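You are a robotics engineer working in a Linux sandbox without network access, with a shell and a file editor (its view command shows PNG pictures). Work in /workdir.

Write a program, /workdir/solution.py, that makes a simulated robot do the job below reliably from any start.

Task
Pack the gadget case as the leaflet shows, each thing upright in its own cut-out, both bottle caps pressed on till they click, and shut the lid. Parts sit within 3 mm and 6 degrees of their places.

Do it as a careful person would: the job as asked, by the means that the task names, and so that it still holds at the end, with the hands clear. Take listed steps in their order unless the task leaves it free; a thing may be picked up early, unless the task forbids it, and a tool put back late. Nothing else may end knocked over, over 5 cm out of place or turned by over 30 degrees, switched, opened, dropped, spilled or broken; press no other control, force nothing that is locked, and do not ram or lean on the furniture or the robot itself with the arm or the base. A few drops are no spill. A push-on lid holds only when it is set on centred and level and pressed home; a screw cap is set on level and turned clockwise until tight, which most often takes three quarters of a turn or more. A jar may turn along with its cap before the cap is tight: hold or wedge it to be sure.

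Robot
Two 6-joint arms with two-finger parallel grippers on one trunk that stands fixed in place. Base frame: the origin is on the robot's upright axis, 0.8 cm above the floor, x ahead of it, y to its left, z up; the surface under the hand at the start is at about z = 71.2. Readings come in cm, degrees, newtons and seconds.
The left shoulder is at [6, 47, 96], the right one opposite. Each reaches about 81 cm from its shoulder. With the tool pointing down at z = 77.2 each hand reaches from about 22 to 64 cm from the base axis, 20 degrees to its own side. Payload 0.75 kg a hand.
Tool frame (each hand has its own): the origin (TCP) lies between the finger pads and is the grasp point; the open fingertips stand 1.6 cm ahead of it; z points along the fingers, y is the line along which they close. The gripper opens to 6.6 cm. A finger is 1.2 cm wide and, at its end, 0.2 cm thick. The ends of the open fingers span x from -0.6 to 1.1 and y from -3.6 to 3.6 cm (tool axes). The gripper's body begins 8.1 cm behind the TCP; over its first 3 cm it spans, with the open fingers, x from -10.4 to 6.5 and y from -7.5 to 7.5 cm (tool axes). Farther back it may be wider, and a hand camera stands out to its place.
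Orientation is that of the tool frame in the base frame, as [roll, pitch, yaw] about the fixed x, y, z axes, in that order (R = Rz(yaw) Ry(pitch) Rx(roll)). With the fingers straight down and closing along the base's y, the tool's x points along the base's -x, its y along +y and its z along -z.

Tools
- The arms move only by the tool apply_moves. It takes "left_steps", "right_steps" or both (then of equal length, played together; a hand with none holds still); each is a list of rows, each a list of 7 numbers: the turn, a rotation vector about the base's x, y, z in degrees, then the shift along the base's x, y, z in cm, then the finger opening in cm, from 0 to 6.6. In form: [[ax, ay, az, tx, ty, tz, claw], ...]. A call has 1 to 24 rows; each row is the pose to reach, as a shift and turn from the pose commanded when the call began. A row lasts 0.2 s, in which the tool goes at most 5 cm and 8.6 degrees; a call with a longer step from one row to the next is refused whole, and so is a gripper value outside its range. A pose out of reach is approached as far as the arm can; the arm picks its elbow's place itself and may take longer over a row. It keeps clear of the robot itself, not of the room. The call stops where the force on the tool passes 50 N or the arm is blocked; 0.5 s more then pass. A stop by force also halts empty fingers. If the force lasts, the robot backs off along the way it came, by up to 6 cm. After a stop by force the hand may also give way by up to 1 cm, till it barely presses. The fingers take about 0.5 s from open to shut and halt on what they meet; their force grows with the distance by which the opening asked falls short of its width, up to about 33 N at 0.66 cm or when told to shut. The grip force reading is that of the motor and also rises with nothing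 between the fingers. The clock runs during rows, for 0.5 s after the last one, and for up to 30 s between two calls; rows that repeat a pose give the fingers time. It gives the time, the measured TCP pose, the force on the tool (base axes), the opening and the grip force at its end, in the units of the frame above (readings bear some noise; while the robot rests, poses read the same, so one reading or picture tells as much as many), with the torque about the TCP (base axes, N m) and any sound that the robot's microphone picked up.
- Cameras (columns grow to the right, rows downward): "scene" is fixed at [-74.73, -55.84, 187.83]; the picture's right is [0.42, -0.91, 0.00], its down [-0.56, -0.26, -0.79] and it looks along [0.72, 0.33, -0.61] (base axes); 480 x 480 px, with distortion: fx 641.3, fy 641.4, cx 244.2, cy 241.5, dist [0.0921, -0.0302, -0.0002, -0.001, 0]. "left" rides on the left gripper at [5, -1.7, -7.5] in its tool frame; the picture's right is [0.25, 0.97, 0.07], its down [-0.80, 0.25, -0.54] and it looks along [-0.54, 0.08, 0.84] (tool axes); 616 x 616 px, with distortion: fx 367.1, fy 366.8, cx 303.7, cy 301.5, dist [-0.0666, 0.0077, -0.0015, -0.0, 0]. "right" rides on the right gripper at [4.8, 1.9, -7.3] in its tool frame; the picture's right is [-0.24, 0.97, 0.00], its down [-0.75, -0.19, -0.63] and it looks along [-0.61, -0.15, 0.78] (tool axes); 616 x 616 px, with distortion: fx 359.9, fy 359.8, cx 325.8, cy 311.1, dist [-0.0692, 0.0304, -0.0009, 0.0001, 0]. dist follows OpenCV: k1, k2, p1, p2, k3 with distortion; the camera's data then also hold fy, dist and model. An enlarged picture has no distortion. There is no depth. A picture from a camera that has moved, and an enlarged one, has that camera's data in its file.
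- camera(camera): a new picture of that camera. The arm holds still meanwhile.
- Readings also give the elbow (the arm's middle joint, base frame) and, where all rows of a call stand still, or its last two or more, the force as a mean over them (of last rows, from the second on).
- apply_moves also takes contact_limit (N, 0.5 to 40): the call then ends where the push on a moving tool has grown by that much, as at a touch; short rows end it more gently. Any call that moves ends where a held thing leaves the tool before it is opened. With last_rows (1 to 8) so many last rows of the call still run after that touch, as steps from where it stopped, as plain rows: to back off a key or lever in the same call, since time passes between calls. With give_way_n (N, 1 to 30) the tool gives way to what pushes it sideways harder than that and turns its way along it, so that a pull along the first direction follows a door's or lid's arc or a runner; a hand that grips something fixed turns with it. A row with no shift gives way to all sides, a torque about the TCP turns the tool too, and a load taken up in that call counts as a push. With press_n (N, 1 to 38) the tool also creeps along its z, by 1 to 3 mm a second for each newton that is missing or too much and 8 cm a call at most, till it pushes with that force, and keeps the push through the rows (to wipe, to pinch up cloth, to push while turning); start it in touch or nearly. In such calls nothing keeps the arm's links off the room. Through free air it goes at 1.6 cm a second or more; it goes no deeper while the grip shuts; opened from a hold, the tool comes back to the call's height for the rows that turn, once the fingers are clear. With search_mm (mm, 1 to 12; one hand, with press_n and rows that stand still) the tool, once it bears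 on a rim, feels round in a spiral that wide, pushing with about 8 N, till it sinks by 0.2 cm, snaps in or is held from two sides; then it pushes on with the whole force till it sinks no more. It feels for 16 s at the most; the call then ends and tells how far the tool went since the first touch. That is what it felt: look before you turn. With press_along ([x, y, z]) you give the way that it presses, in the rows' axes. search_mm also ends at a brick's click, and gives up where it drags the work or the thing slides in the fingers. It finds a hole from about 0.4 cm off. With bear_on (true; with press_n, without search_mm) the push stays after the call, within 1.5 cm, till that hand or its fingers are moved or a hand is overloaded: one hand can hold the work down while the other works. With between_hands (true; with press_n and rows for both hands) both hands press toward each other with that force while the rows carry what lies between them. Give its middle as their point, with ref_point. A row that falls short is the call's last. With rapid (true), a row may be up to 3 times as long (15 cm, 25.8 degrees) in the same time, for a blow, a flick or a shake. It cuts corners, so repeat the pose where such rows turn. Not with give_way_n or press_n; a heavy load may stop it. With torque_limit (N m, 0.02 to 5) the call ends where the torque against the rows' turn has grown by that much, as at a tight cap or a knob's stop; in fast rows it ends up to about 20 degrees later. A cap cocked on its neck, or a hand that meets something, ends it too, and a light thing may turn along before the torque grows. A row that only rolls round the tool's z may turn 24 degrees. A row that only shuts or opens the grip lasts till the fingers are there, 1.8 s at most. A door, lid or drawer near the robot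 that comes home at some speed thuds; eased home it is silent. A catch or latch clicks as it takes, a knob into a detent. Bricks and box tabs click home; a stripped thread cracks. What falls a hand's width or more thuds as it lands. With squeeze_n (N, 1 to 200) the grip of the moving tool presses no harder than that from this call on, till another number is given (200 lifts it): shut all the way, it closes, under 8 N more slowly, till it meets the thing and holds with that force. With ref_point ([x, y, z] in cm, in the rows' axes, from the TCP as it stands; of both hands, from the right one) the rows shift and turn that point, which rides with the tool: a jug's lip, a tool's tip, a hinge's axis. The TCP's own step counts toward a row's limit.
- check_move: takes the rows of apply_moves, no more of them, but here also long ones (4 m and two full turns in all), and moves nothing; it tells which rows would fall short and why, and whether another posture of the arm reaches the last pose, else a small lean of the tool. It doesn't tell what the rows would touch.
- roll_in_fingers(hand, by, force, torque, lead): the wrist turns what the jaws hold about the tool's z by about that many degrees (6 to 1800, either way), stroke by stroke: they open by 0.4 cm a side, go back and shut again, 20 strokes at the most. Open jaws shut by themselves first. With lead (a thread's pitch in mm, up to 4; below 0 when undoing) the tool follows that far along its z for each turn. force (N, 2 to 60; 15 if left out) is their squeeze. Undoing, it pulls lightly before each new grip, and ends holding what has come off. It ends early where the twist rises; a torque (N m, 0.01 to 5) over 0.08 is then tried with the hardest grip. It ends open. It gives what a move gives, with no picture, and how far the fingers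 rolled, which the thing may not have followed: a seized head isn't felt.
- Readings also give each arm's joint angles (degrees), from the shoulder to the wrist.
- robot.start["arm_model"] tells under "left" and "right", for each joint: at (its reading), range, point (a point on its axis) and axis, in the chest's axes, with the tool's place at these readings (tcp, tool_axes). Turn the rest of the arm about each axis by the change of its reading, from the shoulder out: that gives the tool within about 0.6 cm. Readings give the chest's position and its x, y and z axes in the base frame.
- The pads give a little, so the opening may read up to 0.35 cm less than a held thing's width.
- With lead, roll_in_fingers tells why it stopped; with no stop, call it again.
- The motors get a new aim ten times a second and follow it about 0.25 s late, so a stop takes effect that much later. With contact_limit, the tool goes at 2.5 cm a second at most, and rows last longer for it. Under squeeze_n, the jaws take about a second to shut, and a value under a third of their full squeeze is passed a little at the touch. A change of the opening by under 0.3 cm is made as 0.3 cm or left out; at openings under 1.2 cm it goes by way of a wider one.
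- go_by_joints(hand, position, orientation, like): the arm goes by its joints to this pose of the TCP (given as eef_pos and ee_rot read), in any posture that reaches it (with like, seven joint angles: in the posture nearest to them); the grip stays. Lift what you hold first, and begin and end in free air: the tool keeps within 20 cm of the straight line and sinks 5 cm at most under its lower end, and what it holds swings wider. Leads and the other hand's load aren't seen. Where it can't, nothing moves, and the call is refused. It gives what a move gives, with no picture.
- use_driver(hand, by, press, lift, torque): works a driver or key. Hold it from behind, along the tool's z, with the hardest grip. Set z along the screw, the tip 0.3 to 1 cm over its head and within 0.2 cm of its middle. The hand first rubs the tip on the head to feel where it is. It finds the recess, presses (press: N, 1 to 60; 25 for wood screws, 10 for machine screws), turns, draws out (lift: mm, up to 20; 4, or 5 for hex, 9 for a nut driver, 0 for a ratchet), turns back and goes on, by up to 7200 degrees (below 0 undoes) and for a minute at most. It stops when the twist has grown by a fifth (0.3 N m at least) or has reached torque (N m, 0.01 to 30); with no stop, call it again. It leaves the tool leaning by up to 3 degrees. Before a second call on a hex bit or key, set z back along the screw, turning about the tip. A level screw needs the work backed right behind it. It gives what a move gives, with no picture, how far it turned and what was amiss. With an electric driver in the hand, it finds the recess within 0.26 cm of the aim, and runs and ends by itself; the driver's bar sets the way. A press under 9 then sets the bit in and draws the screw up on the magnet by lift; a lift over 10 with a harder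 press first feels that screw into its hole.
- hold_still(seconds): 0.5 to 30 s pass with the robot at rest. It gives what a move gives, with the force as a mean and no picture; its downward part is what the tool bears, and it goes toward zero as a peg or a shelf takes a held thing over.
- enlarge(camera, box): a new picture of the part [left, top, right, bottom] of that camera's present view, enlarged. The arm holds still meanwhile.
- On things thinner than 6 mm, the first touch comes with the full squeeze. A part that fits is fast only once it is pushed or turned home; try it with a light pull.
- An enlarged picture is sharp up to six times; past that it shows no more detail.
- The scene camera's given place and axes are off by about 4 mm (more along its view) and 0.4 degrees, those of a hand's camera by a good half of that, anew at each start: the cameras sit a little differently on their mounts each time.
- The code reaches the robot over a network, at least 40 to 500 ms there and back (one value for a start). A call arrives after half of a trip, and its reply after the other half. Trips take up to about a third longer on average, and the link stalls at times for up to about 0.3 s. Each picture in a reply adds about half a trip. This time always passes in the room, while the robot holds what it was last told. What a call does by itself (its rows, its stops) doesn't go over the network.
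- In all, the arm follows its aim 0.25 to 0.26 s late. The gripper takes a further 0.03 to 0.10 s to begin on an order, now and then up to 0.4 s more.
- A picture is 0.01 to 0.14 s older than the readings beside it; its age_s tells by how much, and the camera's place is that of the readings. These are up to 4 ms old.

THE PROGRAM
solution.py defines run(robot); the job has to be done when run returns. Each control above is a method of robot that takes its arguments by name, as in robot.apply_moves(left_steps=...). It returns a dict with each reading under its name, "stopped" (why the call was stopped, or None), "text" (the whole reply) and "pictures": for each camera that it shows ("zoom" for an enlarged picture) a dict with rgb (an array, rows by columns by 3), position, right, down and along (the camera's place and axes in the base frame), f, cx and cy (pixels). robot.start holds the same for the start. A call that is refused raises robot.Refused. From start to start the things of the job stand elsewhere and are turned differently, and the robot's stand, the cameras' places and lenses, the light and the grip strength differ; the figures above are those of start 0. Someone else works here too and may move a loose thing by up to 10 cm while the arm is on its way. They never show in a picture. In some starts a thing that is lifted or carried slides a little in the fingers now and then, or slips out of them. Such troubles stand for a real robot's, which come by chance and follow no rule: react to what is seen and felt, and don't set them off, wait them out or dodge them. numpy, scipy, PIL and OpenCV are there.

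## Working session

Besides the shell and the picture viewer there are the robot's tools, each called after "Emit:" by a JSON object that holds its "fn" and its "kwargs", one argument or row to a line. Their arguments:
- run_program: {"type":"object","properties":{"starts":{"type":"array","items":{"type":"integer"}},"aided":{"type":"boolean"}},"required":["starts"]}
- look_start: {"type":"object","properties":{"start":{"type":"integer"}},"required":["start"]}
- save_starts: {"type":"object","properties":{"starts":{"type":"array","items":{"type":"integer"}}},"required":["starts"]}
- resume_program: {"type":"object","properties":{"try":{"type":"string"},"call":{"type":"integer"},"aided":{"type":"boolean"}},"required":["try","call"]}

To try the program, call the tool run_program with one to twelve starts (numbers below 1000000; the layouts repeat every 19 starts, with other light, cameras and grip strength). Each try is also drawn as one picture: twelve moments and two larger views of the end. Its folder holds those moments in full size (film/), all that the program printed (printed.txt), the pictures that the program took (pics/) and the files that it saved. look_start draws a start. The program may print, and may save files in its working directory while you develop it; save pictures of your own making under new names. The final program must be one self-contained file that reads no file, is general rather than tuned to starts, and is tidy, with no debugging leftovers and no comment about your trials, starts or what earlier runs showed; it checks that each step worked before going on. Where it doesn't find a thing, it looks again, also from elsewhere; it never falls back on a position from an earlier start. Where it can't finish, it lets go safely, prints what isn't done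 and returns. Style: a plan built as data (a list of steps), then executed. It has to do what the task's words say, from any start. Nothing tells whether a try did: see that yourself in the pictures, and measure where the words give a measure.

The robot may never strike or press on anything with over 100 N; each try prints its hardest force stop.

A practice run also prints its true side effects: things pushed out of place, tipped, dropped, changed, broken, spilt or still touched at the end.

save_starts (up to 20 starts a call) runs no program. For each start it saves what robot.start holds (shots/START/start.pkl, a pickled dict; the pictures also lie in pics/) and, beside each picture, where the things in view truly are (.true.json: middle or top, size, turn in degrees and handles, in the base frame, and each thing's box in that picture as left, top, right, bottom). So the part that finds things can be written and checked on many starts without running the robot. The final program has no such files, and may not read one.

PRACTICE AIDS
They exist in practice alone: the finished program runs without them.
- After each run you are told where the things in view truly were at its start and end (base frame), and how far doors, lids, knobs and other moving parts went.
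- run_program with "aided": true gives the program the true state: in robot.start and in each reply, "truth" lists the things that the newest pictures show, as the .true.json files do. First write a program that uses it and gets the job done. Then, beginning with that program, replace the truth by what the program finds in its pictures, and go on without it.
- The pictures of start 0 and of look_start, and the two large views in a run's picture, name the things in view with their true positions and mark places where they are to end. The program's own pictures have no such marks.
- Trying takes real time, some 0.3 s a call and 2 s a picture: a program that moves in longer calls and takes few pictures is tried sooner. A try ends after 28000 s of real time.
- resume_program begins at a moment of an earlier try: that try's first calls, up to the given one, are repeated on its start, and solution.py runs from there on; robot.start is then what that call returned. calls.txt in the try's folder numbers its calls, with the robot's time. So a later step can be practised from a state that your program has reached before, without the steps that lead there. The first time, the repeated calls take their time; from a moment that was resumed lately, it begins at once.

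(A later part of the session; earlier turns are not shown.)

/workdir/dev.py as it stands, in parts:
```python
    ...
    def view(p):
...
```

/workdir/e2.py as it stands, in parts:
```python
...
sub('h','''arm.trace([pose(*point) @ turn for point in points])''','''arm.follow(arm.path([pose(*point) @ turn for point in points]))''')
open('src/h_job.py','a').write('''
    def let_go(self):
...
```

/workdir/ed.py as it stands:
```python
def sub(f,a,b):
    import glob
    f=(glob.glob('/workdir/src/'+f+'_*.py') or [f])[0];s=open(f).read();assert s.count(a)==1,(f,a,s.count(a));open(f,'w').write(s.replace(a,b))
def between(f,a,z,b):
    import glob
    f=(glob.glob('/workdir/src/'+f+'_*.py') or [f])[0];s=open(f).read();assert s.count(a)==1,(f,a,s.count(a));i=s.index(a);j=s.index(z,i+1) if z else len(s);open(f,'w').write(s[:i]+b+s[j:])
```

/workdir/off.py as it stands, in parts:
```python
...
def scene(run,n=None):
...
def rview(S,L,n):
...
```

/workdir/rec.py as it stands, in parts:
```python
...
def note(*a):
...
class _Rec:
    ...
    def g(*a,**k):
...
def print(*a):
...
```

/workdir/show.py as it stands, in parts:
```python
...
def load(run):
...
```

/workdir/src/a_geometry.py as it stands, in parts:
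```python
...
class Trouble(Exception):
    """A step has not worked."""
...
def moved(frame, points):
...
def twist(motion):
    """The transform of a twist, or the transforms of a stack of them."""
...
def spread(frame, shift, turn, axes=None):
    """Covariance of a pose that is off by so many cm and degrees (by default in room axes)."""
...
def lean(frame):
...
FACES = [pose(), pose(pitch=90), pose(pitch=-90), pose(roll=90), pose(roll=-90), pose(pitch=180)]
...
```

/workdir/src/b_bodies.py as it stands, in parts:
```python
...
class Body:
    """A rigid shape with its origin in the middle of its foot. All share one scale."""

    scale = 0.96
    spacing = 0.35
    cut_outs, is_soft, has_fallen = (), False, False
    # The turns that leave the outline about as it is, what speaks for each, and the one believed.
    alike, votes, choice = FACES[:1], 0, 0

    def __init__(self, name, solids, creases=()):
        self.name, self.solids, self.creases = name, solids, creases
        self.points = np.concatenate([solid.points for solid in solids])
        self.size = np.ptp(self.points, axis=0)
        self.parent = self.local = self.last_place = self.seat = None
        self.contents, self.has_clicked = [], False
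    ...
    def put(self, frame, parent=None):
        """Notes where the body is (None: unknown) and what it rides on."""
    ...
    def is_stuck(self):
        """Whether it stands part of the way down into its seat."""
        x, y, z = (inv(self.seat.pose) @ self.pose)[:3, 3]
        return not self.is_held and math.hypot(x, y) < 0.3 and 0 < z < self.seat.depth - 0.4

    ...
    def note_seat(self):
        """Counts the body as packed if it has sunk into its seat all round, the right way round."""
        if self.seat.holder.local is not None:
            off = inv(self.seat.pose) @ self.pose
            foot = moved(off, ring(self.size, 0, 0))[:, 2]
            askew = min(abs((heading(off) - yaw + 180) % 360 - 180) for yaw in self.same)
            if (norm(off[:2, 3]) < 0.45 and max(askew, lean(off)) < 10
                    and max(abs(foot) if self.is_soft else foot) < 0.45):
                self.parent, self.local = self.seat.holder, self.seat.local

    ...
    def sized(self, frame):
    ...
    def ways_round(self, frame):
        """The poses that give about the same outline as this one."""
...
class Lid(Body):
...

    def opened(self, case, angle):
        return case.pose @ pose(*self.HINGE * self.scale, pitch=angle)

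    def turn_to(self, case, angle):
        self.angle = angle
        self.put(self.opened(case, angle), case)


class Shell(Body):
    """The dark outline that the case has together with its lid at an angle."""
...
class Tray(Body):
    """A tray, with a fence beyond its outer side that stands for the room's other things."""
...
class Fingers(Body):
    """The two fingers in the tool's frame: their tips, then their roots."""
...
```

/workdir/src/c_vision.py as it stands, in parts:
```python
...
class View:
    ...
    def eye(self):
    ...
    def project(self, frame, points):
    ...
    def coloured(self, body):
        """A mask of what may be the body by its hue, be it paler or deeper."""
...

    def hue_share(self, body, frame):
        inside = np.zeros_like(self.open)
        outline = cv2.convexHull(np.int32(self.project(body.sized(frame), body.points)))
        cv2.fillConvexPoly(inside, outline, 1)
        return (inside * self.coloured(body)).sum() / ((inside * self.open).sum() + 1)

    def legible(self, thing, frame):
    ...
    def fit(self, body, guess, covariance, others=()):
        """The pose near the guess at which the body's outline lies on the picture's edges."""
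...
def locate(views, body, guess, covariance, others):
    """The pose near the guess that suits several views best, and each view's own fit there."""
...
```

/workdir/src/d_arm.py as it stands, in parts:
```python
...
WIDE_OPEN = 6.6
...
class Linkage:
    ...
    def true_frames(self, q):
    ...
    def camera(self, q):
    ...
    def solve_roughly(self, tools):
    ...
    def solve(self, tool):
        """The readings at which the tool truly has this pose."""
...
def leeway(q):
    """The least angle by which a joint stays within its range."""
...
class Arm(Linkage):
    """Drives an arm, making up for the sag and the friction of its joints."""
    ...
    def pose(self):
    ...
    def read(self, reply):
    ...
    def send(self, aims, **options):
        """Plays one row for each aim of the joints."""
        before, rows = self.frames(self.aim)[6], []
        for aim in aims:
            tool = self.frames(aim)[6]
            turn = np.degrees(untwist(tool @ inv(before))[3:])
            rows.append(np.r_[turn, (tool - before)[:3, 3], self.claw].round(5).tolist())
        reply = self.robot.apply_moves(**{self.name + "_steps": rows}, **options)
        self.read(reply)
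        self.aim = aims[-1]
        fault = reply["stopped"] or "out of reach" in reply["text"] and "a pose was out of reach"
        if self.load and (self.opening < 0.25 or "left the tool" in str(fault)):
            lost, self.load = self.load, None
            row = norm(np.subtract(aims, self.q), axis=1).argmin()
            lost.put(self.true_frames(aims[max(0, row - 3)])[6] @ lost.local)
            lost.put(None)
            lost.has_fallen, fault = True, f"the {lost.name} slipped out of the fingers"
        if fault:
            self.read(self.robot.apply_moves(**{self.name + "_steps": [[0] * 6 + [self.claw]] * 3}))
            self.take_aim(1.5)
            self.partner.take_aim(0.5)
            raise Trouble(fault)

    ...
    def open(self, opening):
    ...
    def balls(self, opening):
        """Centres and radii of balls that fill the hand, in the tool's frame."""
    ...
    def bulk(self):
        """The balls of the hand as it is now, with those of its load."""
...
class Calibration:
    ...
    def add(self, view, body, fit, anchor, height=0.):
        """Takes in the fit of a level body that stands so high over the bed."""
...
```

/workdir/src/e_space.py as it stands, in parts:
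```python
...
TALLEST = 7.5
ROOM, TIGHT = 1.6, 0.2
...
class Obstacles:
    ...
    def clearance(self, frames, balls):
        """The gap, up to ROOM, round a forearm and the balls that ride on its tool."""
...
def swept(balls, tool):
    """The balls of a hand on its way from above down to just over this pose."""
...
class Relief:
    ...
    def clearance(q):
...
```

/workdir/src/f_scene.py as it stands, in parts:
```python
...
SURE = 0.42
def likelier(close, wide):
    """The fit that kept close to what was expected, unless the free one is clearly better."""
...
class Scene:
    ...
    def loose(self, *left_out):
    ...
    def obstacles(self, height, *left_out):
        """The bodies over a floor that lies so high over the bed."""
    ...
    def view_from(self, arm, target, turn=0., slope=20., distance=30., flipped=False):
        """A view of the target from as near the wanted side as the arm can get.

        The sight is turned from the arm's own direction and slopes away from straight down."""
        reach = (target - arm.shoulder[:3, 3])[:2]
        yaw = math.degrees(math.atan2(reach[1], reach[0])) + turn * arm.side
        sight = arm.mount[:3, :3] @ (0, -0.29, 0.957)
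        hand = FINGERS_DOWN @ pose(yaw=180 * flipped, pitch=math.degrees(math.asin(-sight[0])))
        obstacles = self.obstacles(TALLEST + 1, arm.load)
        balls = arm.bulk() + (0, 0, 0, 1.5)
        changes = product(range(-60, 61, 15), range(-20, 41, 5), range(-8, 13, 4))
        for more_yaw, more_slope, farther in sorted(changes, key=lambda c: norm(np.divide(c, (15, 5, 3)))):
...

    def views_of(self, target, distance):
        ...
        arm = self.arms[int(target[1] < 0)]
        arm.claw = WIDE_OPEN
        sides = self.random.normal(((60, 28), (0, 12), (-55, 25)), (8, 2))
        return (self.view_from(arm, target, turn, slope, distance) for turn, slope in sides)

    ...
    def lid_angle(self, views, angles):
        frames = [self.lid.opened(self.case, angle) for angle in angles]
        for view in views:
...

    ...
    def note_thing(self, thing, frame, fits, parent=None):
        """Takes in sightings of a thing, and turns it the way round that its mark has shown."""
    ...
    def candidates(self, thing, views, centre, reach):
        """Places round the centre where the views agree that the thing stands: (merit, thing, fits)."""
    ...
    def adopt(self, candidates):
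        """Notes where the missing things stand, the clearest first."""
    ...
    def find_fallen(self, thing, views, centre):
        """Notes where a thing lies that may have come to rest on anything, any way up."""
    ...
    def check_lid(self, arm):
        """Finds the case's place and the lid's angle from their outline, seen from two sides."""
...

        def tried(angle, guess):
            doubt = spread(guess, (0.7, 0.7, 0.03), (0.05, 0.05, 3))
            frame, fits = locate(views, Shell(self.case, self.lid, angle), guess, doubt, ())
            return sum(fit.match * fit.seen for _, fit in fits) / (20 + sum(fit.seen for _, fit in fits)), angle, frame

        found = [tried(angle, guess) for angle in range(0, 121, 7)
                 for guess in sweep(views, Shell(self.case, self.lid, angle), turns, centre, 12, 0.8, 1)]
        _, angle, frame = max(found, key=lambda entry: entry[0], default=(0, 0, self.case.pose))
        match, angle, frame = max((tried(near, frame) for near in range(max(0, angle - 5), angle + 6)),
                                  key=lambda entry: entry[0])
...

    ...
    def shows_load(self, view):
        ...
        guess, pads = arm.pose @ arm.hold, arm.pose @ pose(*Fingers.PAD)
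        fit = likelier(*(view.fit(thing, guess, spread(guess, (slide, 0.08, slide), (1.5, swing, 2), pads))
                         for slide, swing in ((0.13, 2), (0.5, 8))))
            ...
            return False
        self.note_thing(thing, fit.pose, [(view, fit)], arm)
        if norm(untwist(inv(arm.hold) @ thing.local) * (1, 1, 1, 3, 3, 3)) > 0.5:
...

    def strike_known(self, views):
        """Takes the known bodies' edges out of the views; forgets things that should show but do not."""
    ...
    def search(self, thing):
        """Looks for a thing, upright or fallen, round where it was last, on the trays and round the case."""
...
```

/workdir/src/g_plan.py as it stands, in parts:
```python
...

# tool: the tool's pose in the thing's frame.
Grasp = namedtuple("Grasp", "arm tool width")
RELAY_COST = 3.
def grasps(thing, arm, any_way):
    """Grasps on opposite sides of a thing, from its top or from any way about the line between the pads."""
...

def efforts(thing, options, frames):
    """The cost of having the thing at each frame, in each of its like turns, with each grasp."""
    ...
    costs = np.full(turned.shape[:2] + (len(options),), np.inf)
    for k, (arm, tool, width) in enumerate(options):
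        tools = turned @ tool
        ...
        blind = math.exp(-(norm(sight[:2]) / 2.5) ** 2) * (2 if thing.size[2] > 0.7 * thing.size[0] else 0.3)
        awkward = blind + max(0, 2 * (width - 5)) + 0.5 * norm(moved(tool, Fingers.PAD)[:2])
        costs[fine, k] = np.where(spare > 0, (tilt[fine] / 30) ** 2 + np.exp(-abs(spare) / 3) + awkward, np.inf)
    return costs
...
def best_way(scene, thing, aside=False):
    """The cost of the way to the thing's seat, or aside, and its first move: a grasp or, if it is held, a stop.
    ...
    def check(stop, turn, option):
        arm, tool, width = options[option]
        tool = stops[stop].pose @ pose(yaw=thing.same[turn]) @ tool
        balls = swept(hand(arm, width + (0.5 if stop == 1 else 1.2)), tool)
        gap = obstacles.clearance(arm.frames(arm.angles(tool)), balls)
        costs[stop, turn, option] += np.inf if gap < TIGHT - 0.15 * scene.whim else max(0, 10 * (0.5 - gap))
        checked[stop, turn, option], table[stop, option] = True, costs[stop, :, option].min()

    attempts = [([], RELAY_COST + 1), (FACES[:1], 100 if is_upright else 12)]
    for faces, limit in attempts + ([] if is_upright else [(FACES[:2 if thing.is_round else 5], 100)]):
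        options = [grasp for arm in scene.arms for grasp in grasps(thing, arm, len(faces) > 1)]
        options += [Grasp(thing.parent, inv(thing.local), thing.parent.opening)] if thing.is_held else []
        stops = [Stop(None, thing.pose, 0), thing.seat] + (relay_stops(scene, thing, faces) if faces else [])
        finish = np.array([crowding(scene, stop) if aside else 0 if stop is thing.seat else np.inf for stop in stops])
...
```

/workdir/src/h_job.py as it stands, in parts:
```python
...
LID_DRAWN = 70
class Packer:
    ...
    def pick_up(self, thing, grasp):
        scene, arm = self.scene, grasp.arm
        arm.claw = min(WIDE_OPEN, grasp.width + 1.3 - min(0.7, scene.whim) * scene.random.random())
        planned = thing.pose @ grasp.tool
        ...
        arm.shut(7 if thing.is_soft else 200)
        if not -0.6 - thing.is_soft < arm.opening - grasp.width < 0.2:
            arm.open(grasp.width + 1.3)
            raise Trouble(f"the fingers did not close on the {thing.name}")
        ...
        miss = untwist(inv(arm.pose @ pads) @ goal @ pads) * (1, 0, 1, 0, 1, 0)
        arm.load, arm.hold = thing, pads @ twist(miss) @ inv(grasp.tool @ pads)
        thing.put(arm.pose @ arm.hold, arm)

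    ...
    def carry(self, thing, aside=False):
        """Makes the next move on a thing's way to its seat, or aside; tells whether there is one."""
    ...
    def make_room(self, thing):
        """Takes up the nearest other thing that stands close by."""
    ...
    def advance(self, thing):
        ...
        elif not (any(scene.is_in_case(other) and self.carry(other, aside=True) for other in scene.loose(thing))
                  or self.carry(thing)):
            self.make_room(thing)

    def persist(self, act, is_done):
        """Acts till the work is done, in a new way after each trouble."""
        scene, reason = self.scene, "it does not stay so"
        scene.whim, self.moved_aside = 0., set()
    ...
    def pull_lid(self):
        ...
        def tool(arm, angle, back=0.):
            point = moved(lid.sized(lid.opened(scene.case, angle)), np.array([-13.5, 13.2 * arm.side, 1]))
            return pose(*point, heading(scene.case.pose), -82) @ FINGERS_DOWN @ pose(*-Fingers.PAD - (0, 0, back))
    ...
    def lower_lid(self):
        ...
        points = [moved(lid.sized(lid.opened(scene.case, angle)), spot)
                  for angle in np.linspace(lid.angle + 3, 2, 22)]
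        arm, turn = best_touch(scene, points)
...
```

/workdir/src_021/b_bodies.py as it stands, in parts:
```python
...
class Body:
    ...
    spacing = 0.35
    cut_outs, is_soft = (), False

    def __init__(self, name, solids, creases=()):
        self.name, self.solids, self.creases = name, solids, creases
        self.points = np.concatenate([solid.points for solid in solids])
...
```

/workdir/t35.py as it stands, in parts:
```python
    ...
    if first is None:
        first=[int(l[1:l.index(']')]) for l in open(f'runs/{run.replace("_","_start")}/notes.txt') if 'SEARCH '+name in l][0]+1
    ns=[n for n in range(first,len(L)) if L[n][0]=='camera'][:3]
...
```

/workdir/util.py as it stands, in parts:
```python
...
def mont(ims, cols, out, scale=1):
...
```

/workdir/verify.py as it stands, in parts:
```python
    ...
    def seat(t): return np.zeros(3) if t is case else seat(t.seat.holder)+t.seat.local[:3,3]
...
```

View /workdir/tmp/a.png

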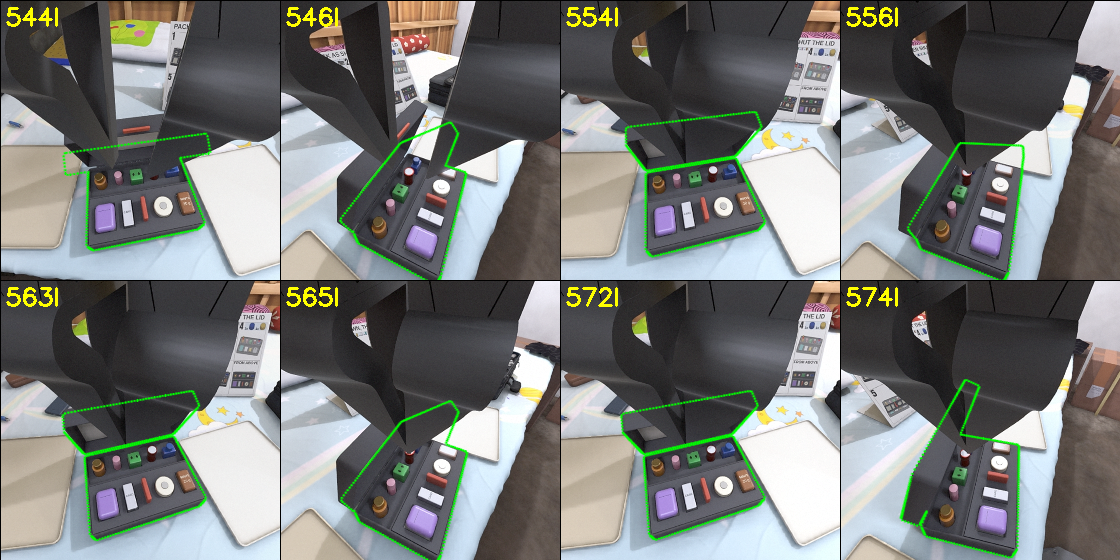

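```bash
cd /workdir && cat t28.py; python - <<'E'
from ed import *
sub('c','''    def hue_share(self, body, frame):
        inside = np.zeros_like(self.open)
        outline = cv2.convexHull(np.int32(self.project(body.sized(frame), body.points)))
        cv2.fillConvexPoly(inside, outline, 1)
        return (inside * self.coloured(body)).sum() / ((inside * self.open).sum() + 1)
''','''    def area(self, body, frame):
        """A mask of what shows of the body at this pose."""
        outline = cv2.convexHull(np.int32(self.project(body.sized(frame), body.points)))
        return cv2.fillConvexPoly(np.zeros_like(self.open), outline, 1) * self.open > 0

    def hue_share(self, body, frame):
        inside = self.coloured(body)[self.area(body, frame)]
        return inside.sum() / (len(inside) + 1)

    def patchiness(self, body, frame):
        """How much of a plain body's area at this pose is unlike the rest of it."""
        inside = self.tones[self.area(body, frame)]
        return (norm(inside - np.median(inside, 0), axis=1) > 40).mean() if len(inside) else 0.
''')
between('f','            frame, fits = locate(views, Shell(','        found = [tried(','''            frame, fits = locate(views, Shell(self.case, self.lid, angle), guess, doubt, ())
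            match = sum(fit.match * fit.seen for _, fit in fits) / (20 + sum(fit.seen for _, fit in fits))
            if angle < 62:
                match -= np.mean([view.patchiness(self.lid, self.lid.opened(frame, angle)) for view in views])
            return match, angle, frame

''')
sub('b','''    def opened(self, case, angle):
        return case.pose @ pose(''','''    def opened(self, case_pose, angle):
        return case_pose @ pose(''')
sub('b','self.opened(case, angle)','self.opened(case.pose, angle)')
sub('f','self.lid.opened(self.case, angle)','self.lid.opened(self.case.pose, angle)')
s=open('src/h_job.py').read().replace('lid.opened(scene.case, angle)','lid.opened(scene.case.pose, angle)');open('src/h_job.py','w').write(s)
sub('f','''        arm.claw = WIDE_OPEN
        sides =''','''        sides =''')
sub('f','''        balls = arm.bulk() + (0, 0, 0, 1.5)
''','''        arm.claw, balls = WIDE_OPEN, arm.balls(WIDE_OPEN) + (0, 0, 0, 1.5)
''')
sub('f','obstacles = self.obstacles(TALLEST + 1, arm.load)','obstacles = self.obstacles(TALLEST + 1)')
E
cat > t28.py <<'E'
from off import *
import re
for run in sys.argv[1:]:
    N=open(f'runs/{run.replace("_","_start")}/notes.txt').read();n0=int(re.search(r'\[(\d+)\] STEP shut_lid',N)[1]);S,L=scene(run,n0);C=S.case.pose;out=[]
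    for m in re.finditer(r'\[(\d+)\] LID (\d+)',N):
        n=int(m[1])
        if n<=n0 or L[n][0]!='camera': continue
        ns=[k for k in range(n-8,n+1) if L[k][0]=='camera'][-2:];V=[rview(S,L,k) for k in ns];W=list(V);S.view_from=lambda *a:V.pop(0);S.case.put(C)
        try: S.check_lid(S.arms[0]);out.append('%s>%d p%.2f'%(m[2],S.lid.angle,np.mean([v.patchiness(S.lid,S.lid.pose) for v in W])))
        except Trouble: out.append(m[2]+'>FAIL')
    print(run,*out,sep=' | ',flush=True)
E
(python t28.py 025_32 025_39 025_40 027_41 027_44 > tmp/o1 2>&1 & python t28.py 027_42 027_56 025_35 027_46 027_47 > tmp/o2 2>&1; wait); cat tmp/o1 tmp/o2
```

```text
from off import *
import time
for run,pairs in (('023_28',[(566,568),(574,572),(555,555)]),('023_29',[(542,544),(551,557),(529,529)]),('023_33',[(476,478),(484,482),(465,465)]),('023_30',[(510,519),(499,499)])):
    S,L=scene(run,{'023_28':555,'023_29':529,'023_33':465,'023_30':499}[run]);C=S.case.pose
    for p in pairs:
        S.case.put(C);S.lid.turn_to(S.case,105);V=[rview(S,L,n) for n in p];it=iter(V);S.view_from=lambda *a:next(it);t0=time.time()
        if p[0]==p[1]: f=S.search_case(V[0],np.r_[C[:2,3],S.bed],14,.3);print('   open search',f and (f.match,f.seen))
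        try: S.check_lid(V[0].arm)
        except Trouble as e: print(e)
        T=[t for t in L[p[0]][2]['truth'] if t['name']=='gadget case'][0];sh=Shell(S.case,S.lid,S.lid.angle)
        print(run,p,S.case.pose[:2,3],round(heading(S.case.pose)-90,1),S.lid.angle,'true',T['centre'][:2],T['yaw'],'was',C[:2,3],[round(v.fit(sh,S.case.pose,v.sway(S.case.pose)).match,2) for v in V],'%.0fs'%(time.time()-t0),flush=True)
025_32 | 105>105 p0.29 | 35>72 p0.05 | 71>71 p0.03 | 1>1 p0.03 | 0>0 p0.02
025_39 | 105>105 p0.31 | 55>71 p0.07 | 55>71 p0.08 | 1>1 p0.03 | 0>0 p0.03
025_40 | 105>105 p0.43 | 51>62 p0.15 | 73>73 p0.11 | 0>0 p0.04 | 0>0 p0.05
027_41 | 104>104 p0.24 | 34>73 p0.05 | 72>72 p0.21 | 0>0 p0.02 | 0>0 p0.02
027_44 | 105>105 p0.41 | 71>71 p0.13 | 0>0 p0.03 | 0>0 p0.04
027_42 | 104>104 p0.21 | 35>73 p0.07 | 72>72 p0.05 | 0>0 p0.02 | 0>0 p0.03
027_56 | 105>105 p0.35 | 39>64 p0.23 | 68>68 p0.07 | 44>62 p0.14 | 71>71 p0.05 | 0>0 p0.03 | 0>0 p0.03
025_35 | 105>105 p0.30 | 72>72 p0.06 | 0>0 p0.02 | 0>0 p0.02
027_46 | 104>104 p0.28 | 72>72 p0.13 | 0>0 p0.03 | 0>0 p0.02
027_47 | 105>105 p0.33 | 70>70 p0.12 | 0>0 p0.03 | 0>0 p0.07
```

```bash
cd /workdir && python - <<'E'
from ed import *
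sub('h','np.linspace(lid.angle + 3, 2, 22)','np.linspace(max(lid.angle, LID_DRAWN) + 4, 2, 22)')
E
cat > t35.py <<'E'
# offline search: t35.py RUN:name:firstcall ...
from off import *
import time
ims=[]
for a in sys.argv[1:]:
  run,name,first=a.split(':');first=int(first)
  for strike in (1,0):
    S,L=scene(run,first);t=[x for k,x in S.things.items() if k.startswith(name)][0]
    if t.local is not None: t.put(None)
    ns=[n for n in range(first,len(L)) if L[n][0]=='camera'][:3]
    V=[rview(S,L,n) for n in ns]
    A=sum(np.eye(3)-np.outer(d,d) for d in [v.camera[:3,:3]@(0,-.29,.957) for v in V]);b=sum((np.eye(3)-np.outer(d,d))@v.eye for v in V for d in [v.camera[:3,:3]@(0,-.29,.957)]);c=np.linalg.solve(A,b);c[2]=S.bed+Tray.FLOOR
    t.has_fallen=True;t0=time.time()
    if strike: S.strike_known(V)
    t1=time.time();res=[];st=S.settle
    def settle(*a): r=st(*a);res.append((round(r[0],2),r[1][:3,3].round(1).tolist(),round(lean(r[1]))));return r
    S.settle=settle;S.examine=lambda t:None;S.find_fallen(t,V,c)
    print(run,name,strike,c[:2].round(),'%.0fs'%(time.time()-t1),[(float(a),*b) for a,*b in sorted(res)[::-1][:3]],flush=True)
    if strike: ims+=[cv2.resize(np.uint8(v.rgb*(1-(1-v.open[...,None])*[0,.6,.6])),(330,330))[::-1,::-1] for v in V]
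mont(ims,3,'tmp/a.png')
E
rm -f tmp/*.png; python t35.py 027_45:batt:103 027_43:batt:90
```

```text
027_45 batt 1 [45. 16.] 12s [(0.36, [38.1, 12.6, 78.5], 88), (0.35, [38.6, 15.0, 74.3], 87), (0.32, [39.7, 18.7, 75.8], 87)]
027_45 batt 0 [45. 16.] 12s [(0.82, [44.3, 16.6, 73.3], 3), (0.81, [44.2, 16.3, 73.2], 6), (0.36, [39.7, 19.4, 73.0], 90)]
027_43 batt 1 [44.  8.] 14s [(0.43, [61.9, 15.9, 74.1], 74), (0.33, [49.5, 17.6, 74.6], 74), (0.32, [47.4, 17.6, 75.0], 73)]
027_43 batt 0 [44.  8.] 15s [(0.78, [43.5, 9.3, 72.6], 22), (0.78, [43.5, 9.3, 72.5], 22), (0.42, [50.2, 15.5, 71.4], 48)]
```

View /workdir/tmp/a.png

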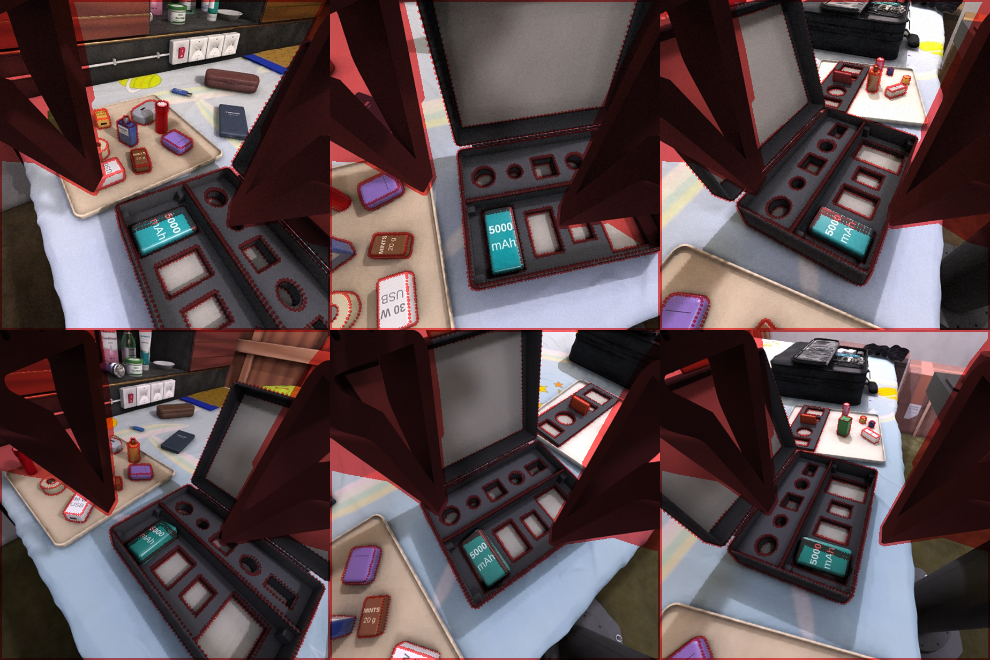

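```bash
cd /workdir && grep -n "max(lid.angle, LID_DRAWN)" src/h_job.py; sed -n '/def find_fallen/,/def survey/p;/def search(self/,$p' src/f_scene.py; cat src/a_geometry.py | sed -n '1,153p'
```

```text
222:                  for angle in np.linspace(max(lid.angle, LID_DRAWN) + 4, 2, 22)]
    def find_fallen(self, thing, views, centre):
        """Notes where a thing lies that may have come to rest on anything, any way up."""
        grid, step, steepest = (0.8, 9, 30) if thing is self.insert else (0.45, 18, 90 * len(thing.solids))
        turns = []
        for pitch in range(0, steepest + 1, step):
            spins = 1 if thing.is_round or not pitch % 180 else 2 + 2 * round(4 * math.sin(math.radians(pitch)))
            turns += [pose(yaw=yaw, pitch=pitch) @ pose(yaw=spin * 360 / min(2, len(thing.alike)) / spins)
                      for spin in range(spins) for yaw in range(0, 360, step)]
        found = [self.settle(thing, views, guess, grid, step / 2)
                 for guess in sweep(views, thing, turns, centre, 20, grid, 6, Relief(self, thing))]
        for merit, frame, _ in sorted(found, key=lambda entry: -entry[0])[:2]:
            if merit > 0.45 and thing.local is None:
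                thing.votes, thing.choice = 0, 0
                thing.put(frame)
                self.examine(thing)

    def survey(self):
    def search(self, thing):
        """Looks for a thing, upright or fallen, round where it was last, on the trays and round the case."""
        places = [tray.at(np.array([x, 0, 0])) for tray in self.trays for x in (-7, 7)] + [self.case.middle]
        if thing.last_place is not None:
            last = thing.last_place[:3, 3]
            places = sorted(places + [last], key=lambda place: norm(place - last))
        for has_fallen, place in product((thing.has_fallen, not thing.has_fallen), places):
            centre, thing.has_fallen = np.r_[place[:2], self.bed + Tray.FLOOR], has_fallen
            views = list(self.views_of(centre, 32))
            self.strike_known(views)
            if has_fallen:
                self.find_fallen(thing, views, centre)
            else:
                self.adopt(self.candidates(thing, views, centre, 16))
            if thing.local is not None:
                return
        raise Trouble(f"the {thing.name} is not to be found")


"""Packs the gadget case as its leaflet shows and shuts the lid.

Things are found by fitting the outlines of their shapes to the hand cameras' pictures.
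Sightings of the case also calibrate the arms. Units are cm, degrees and newtons; a twist
is a small motion (shift, rotation vector in radians).
"""
import math
from collections import namedtuple
from contextlib import suppress
from functools import cache
from itertools import product

import cv2
import numpy as np
from numpy.linalg import inv, norm
from scipy.spatial.transform import Rotation


class Trouble(Exception):
    """A step has not worked."""


# ---------------------------------------------------------------- geometry

def pose(x=0., y=0., z=0., yaw=0., pitch=0., roll=0.):
    """The rigid transform with this shift and the turn Rz(yaw) Ry(pitch) Rx(roll)."""
    (ca, sa), (cb, sb), (cc, sc) = ((math.cos(a), math.sin(a))
                                    for a in map(math.radians, (yaw, pitch, roll)))
    return np.array([[ca * cb, ca * sb * sc - sa * cc, ca * sb * cc + sa * sc, x],
                     [sa * cb, sa * sb * sc + ca * cc, sa * sb * cc - ca * sc, y],
                     [-sb, cb * sc, cb * cc, z],
                     [0, 0, 0, 1]])


def moved(frame, points):
    return points @ frame[:3, :3].T + frame[:3, 3]


def raised(frame, height):
    return pose(z=height) @ frame


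def backed(tool, way):
    """A tool's pose drawn back as near straight up as the plane between its fingers allows."""
    up = np.array([0, 0, 1]) - tool[2, 1] * tool[:3, 1]
    return pose(*way * up / up[2]) @ tool


def twist(motion):
    """The transform of a twist, or the transforms of a stack of them."""
    motion = np.array(motion, float)
    frame = np.tile(np.eye(4), motion.shape[:-1] + (1, 1))
    frame[..., :3, :3] = Rotation.from_rotvec(motion[..., 3:]).as_matrix()
    frame[..., :3, 3] = motion[..., :3]
    return frame


def untwist(frame):
    return np.r_[frame[:3, 3], Rotation.from_matrix(frame[:3, :3]).as_rotvec()]


def adjoint(frame):
    """Takes twists that are given in a frame to that frame's parent."""
    turn, shift = frame[:3, :3], frame[:3, 3]
    return np.block([[turn, np.cross(shift, turn.T).T], [np.zeros((3, 3)), turn]])


def spread(frame, shift, turn, axes=None):
    """Covariance of a pose that is off by so many cm and degrees (by default in room axes)."""
    axes = pose(*frame[:3, 3]) if axes is None else axes
    sigma = np.r_[np.ones(3) * shift, np.radians(np.ones(3) * turn)]
    root = adjoint(inv(frame) @ axes) * sigma
    return root @ root.T


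def heading(frame):
    return math.degrees(math.atan2(-frame[0, 1], frame[1, 1]))


def lean(frame):
    return math.degrees(math.acos(np.clip(frame[2, 2], -1, 1)))


def ring(size, radius, z, at=(0, 0), inset=0.):
    """A level rectangle with round corners, counter-clockwise."""
    half = np.maximum(np.array(size[:2]) / 2 - inset, 0.01)
    radius = np.clip(radius - inset, 0.01, half.min())
    arc = np.linspace(0, math.pi / 2, 7 if radius > 0.45 else 3)
    angle = np.concatenate([arc + k * math.pi / 2 for k in range(4)])
    corner = np.repeat([(1, 1), (-1, 1), (-1, -1), (1, -1)], len(arc), 0) * (half - radius)
    flat = corner + radius * np.c_[np.cos(angle), np.sin(angle)] + at
    return np.c_[flat, np.full(len(flat), z)]


def along(loop, spacing):
    """Evenly spaced points on a closed line, and the line's direction at each."""
    step = np.roll(loop, -1, 0) - loop
    length = norm(step, axis=1) + 1e-9
    end = np.cumsum(length)
    count = max(8, int(end[-1] / spacing))
    way = (np.arange(count) + 0.5) * end[-1] / count
    k = np.searchsorted(end, way)
    direction = step[k] / length[k, None]
    return loop[k] + direction * (way - end[k] + length[k])[:, None], direction


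FACET_AXES = np.array([pose(yaw=yaw, pitch=pitch)[:3, :3] for yaw, pitch in
                       [(0, 0), (0, 180), *product(np.arange(0, 360, 22.5), (45, 90, 135))]])
FACETS = FACET_AXES[:, :, 2].T.copy()
# The turns that lay a box on each of its faces, the upright one first.
FACES = [pose(), pose(pitch=90), pose(pitch=-90), pose(roll=90), pose(roll=-90), pose(pitch=180)]


class Solid:
    """A convex piece of a body. Going into it counts in full, or less if it is only supposed."""

    certainty = 1.

    def __init__(self, points):
        self.points = np.array(points, float)
        self.support = (self.points @ FACETS).max(0)

    def silhouette(self, eye):
        rays = (self.points - eye) @ FACET_AXES[np.argmax(eye @ FACETS - self.support)]
        flat = rays[:, :2] / np.maximum(-rays[:, 2:], 1e-3)
        return self.points[cv2.convexHull(flat.astype(np.float32), returnPoints=False)[:, 0]]

    def hides(self, eye, points, margin):
        """Which of the points are behind or inside the solid, grown by the margin."""
        rate = (eye - points) @ FACETS + 1e-9
        cut = (self.support + margin - points @ FACETS) / rate
        return np.where(rate < 0, cut, 0).max(1) < np.where(rate > 0, cut, 1).min(1)


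def prism(size, radius, profile, at=(0, 0)):
    """A solid made of rings; the profile lists each ring's (inset, height)."""
    return Solid(np.concatenate([ring(size, radius, z, at, inset) for inset, z in profile]))


def block(size, low, high, at=(0, 0), radius=0.):
    return prism(size, radius, [(0, low), (0, high)], at)


def pebble(size, low, high, radius, at=(0, 0)):
    """A box with all its edges rounded."""
    arc = [(radius * (1 - math.cos(a)), radius * (1 - math.sin(a)))
           for a in np.linspace(0, math.pi / 2, 5)]
    return prism(size, radius, [(i, z) for i, d in arc for z in (low + d, high - d)], at)


def drum(width, low, high, bevel=(0, 0)):
    """A cylinder whose top edge is bevelled by (inset, height)."""
    return prism((width, width), width / 2, [(0, low), (0, high - bevel[1]), (bevel[0], high)])
```

```bash
cd /workdir && python - <<'E'
from ed import *
sub('f','def find_fallen(self, thing, views, centre):','def find_fallen(self, thing, views, centre, least_merit):')
sub('f','if merit > 0.45 and thing.local is None:\n                thing.votes, thing.choice = 0, 0\n                thing.put(frame)','if merit > least_merit and thing.local is None:\n                thing.votes, thing.choice = 0, 0\n                thing.put(frame)')
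sub('f','''            self.strike_known(views)
            if has_fallen:
                self.find_fallen(thing, views, centre)
            else:
                self.adopt(self.candidates(thing, views, centre, 16))
            if thing.local is not None:
                return
''','''            if has_fallen:
                self.find_fallen(thing, views, centre, 0.6)
            self.strike_known(views)
            if not has_fallen:
                self.adopt(self.candidates(thing, views, centre, 16))
            elif thing.local is None:
                self.find_fallen(thing, views, centre, 0.45)
            if thing.local is not None:
                return
''')
# rolled grasps
sub('g','''# tool: the tool's pose in the thing's frame.
Grasp = namedtuple("Grasp", "arm tool width")''','''# tool: the tool's pose in the thing's frame. play: how much wider than the thing the fingers open.
Grasp = namedtuple("Grasp", "arm tool width play risk", defaults=(1.2, 0.))''')
sub('g','''def efforts(thing, options, frames):''','''def tight_grasps(scene, thing, options, obstacles):
    """Variants of the grasps, askew and with little play, that find room where the thing lies."""
    points, pads, found = thing.handle.points * thing.scale, pose(*Fingers.PAD), []
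    across = points.min(0) + points.max(0) - 2 * points
    points = np.concatenate([points + share * across * axis for axis in np.eye(3) for share in np.arange(0, 0.5, 0.07)])
    options = [option for option in options if (thing.pose @ option.tool)[2, 2] < -0.5]
    for k in scene.random.permutation(20 * len(options))[:1500]:
        arm, tool = options[k % len(options)][:2]
        x, z, roll = scene.random.uniform((-0.5, -0.35, -30), (0.5, 0, 30))
        tool = tool @ pads @ pose(0 if thing.is_round else x, 0, z, roll=roll) @ inv(pads)
        x, y, z = (moved(inv(tool), points) - Fingers.TIP).T
        y = y[(z < 0) & (abs(x) < 0.6 - 0.3 * z)]
        grasp = Grasp(arm, tool @ pose(y=(y.min() + y.max()) / 2), round(np.ptp(y), 1), 0.7, abs(roll) / 10)
        tool = thing.pose @ grasp.tool
        q, opening = arm.solve_roughly(tool), grasp.width + grasp.play
        if (leeway(q) > 3 and opening < WIDE_OPEN
                and obstacles.clearance(arm.true_frames(q), swept(arm.balls(opening), tool)) > least_gap(scene)):
            found.append(grasp)
    return found[:100]


def least_gap(scene):
    return TIGHT - 0.12 * scene.whim


def efforts(thing, options, frames):''')
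sub('g','for k, (arm, tool, width) in enumerate(options):','for k, (arm, tool, width, _, risk) in enumerate(options):')
sub('g','awkward = blind + max','awkward = risk + blind + max')
sub('g','arm, tool, width = options[option]','arm, tool, width, play, _ = options[option]')
sub('g','(0.5 if stop == 1 else 1.2)','(0.5 if stop == 1 else play)')
sub('g','gap < TIGHT - 0.15 * scene.whim','gap < least_gap(scene)')
sub('g','''    attempts = [([], RELAY_COST + 1), (FACES[:1], 100 if is_upright else 12)]
    for faces, limit in attempts + ([] if is_upright else [(FACES[:2 if thing.is_round else 5], 100)]):
        options = [grasp for arm in scene.arms for grasp in grasps(thing, arm, len(faces) > 1)]
        options += [Grasp(thing.parent, inv(thing.local), thing.parent.opening)] if thing.is_held else []
''','''    all_faces = FACES[:1 if is_upright else 2 if thing.is_round else 5]
    attempts = [([], RELAY_COST + 1), (FACES[:1], 12), (all_faces, 100)]
    for faces, limit in attempts:
        options = [grasp for arm in scene.arms for grasp in grasps(thing, arm, len(faces) > 1)]
        if thing.is_held:
            options.append(Grasp(thing.parent, inv(thing.local), thing.parent.opening))
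        elif faces is all_faces and (thing.has_fallen or scene.whim):
            options += tight_grasps(scene, thing, options, obstacles)
''')
sub('h','arm.claw = min(WIDE_OPEN, grasp.width + 1.3 - min(0.7, scene.whim) * scene.random.random())','opening = arm.claw = min(WIDE_OPEN, grasp.width + 1.08 * grasp.play)')
sub('h','''        if not -0.6 - thing.is_soft < arm.opening - grasp.width < 0.2:
            arm.open(grasp.width + 1.3)''','''        if not 0.8 * grasp.width - 0.35 < arm.opening < grasp.width + 0.2 + 0.1 * scene.whim:
            arm.open(opening)''')
sub('h','''        arm.load, arm.hold = thing, pads @ twist(miss) @ inv(grasp.tool @ pads)
''','''        arm.load, arm.hold, thing.was_dropped = thing, pads @ twist(miss) @ inv(grasp.tool @ pads), False
''')
sub('d','''            lost.has_fallen, fault = True, f"the {lost.name} slipped out of the fingers"
''','''            lost.has_fallen = lost.was_dropped = True
            fault = f"the {lost.name} slipped out of the fingers"
''')
sub('b','    cut_outs, is_soft, has_fallen = (), False, False\n','''    cut_outs, is_soft = (), False
    # One that has fallen may lie any way up. One that was dropped is yet to be taken up again.
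    has_fallen = was_dropped = False
''')
sub('b','        if self.seat.holder.local is not None:\n','        if self.seat.holder.local is not None and not self.was_dropped:\n')
sub('b','return not self.is_held and math.hypot','return not (self.is_held or self.was_dropped) and math.hypot')
sub('h','''                  or self.carry(thing)):
            self.make_room(thing)
''','''                  or self.carry(thing)):
            thing.was_dropped = False
            thing.note_seat()
            if not thing.is_packed:
                self.make_room(thing)
''')
between('f','        fit = likelier(*(view.fit(thing, guess, spread(guess, (slide','        self.note_thing(thing, fit.pose, [(view, fit)], arm)','''        close, wide, loose = (view.fit(thing, guess, spread(guess, (slide, 0.08, slide), turns, pads))
                              for slide, turns in ((0.13, (1.5, 2, 2)), (0.5, (1.5, 8, 2)), (0.6, (12, 18, 5))))
        fit = likelier(close, wide)
        fit = loose if loose.match > max(fit.match, SURE + 0.1) + 0.12 else fit
        if fit.match < SURE + 0.1:
            return False
''')
E
cat > inject.py <<'E'
# ======== fault injection: lets each thing fall once, at a random moment of a carry
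_send=Arm.send;_DROPPED=set();_RND=[];HAZARD=1/50
def _send2(s,aims,**o):
    if not _RND: _RND.append(np.random.default_rng(int(abs(s.robot.start['left_eef_pos'][0])*1000)))
    hits=np.nonzero(_RND[0].random(len(aims))<HAZARD)[0]
    if not(s.load and s.claw==0 and s.load.name not in _DROPPED and len(hits) and len(aims)>4): return _send(s,aims,**o)
    k=min(hits[0],20);_DROPPED.add(s.load.name);r=s.robot;note('INJECT',s.load.name)
    class Once:
        def __getattr__(_,name):
            s.robot=r
            def call(**kw):
                rows=kw[s.name+'_steps'];rows=(rows+rows[-1:]*3)[:k+3]
                kw[s.name+'_steps']=rows[:k]+[x[:6]+[min(6.6,s.opening+(2 if s.load.is_soft else .9))] for x in rows[k:]]
                return {**r.apply_moves(**kw),'stopped':'the held thing left the tool'}
            return call
    s.robot=Once();return _send(s,aims,**o)
Arm.send=_send2
_tr0=Trouble.__init__
def _tr1(s,*a):
    _tr0(s,*a);_TROUBLES[-1]=_TROUBLES[-1].replace('the ','').replace(' slipped out of fingers',' OUT')[:34]
Trouble.__init__=_tr1
E
cat > t37.py <<'E'
# plan for a thing at its last examined pose: t37.py RUN name call
from off import *
import time
run,name,n=sys.argv[1],sys.argv[2],int(sys.argv[3]);S,L=scene(run,n);_,OV=load(run.replace('_','_start'));t=[x for k,x in S.things.items() if k.startswith(name)][0]
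F=max([f for f in OV[n] if f[0]==t.name],key=lambda f:f[1]);t.has_fallen=True;t.put(F[3],S.case)
if len(sys.argv)>4: t.put(t.ways_round(t.pose)[int(sys.argv[4])],S.case)
print((inv(S.case.pose)@t.pose).round(2))
for S.whim in (0,.5,1.5):
    t0=time.time();c,g=best_way(S,t);print(S.whim,round(c,1),g and (g.arm.name,(inv(S.case.pose)@t.pose@g.tool)[:3,1:].T.round(2).tolist(),g[2:]),'%.0fs'%(time.time()-t0))
E
python t37.py 027_43 batt 122
```

```text
[[ 1.    0.04 -0.   -4.02]
 [ 0.04 -0.95 -0.32  8.47]
 [-0.02  0.32 -0.95  3.17]
 [ 0.    0.    0.    1.  ]]
0 inf None 4s
0.5 30.7 ('left', [[0.38, -0.92, -0.05], [0.6, 0.29, -0.75], [-3.17, 7.93, 2.71]], (np.float64(5.3), 0.7, np.float64(2.8914207421403937))) 5s
1.5 25.3 ('left', [[-0.29, 0.95, -0.05], [0.64, 0.15, -0.75], [-4.13, 8.21, 3.34]], (np.float64(4.9), 0.7, np.float64(2.091194888763397))) 4s
```

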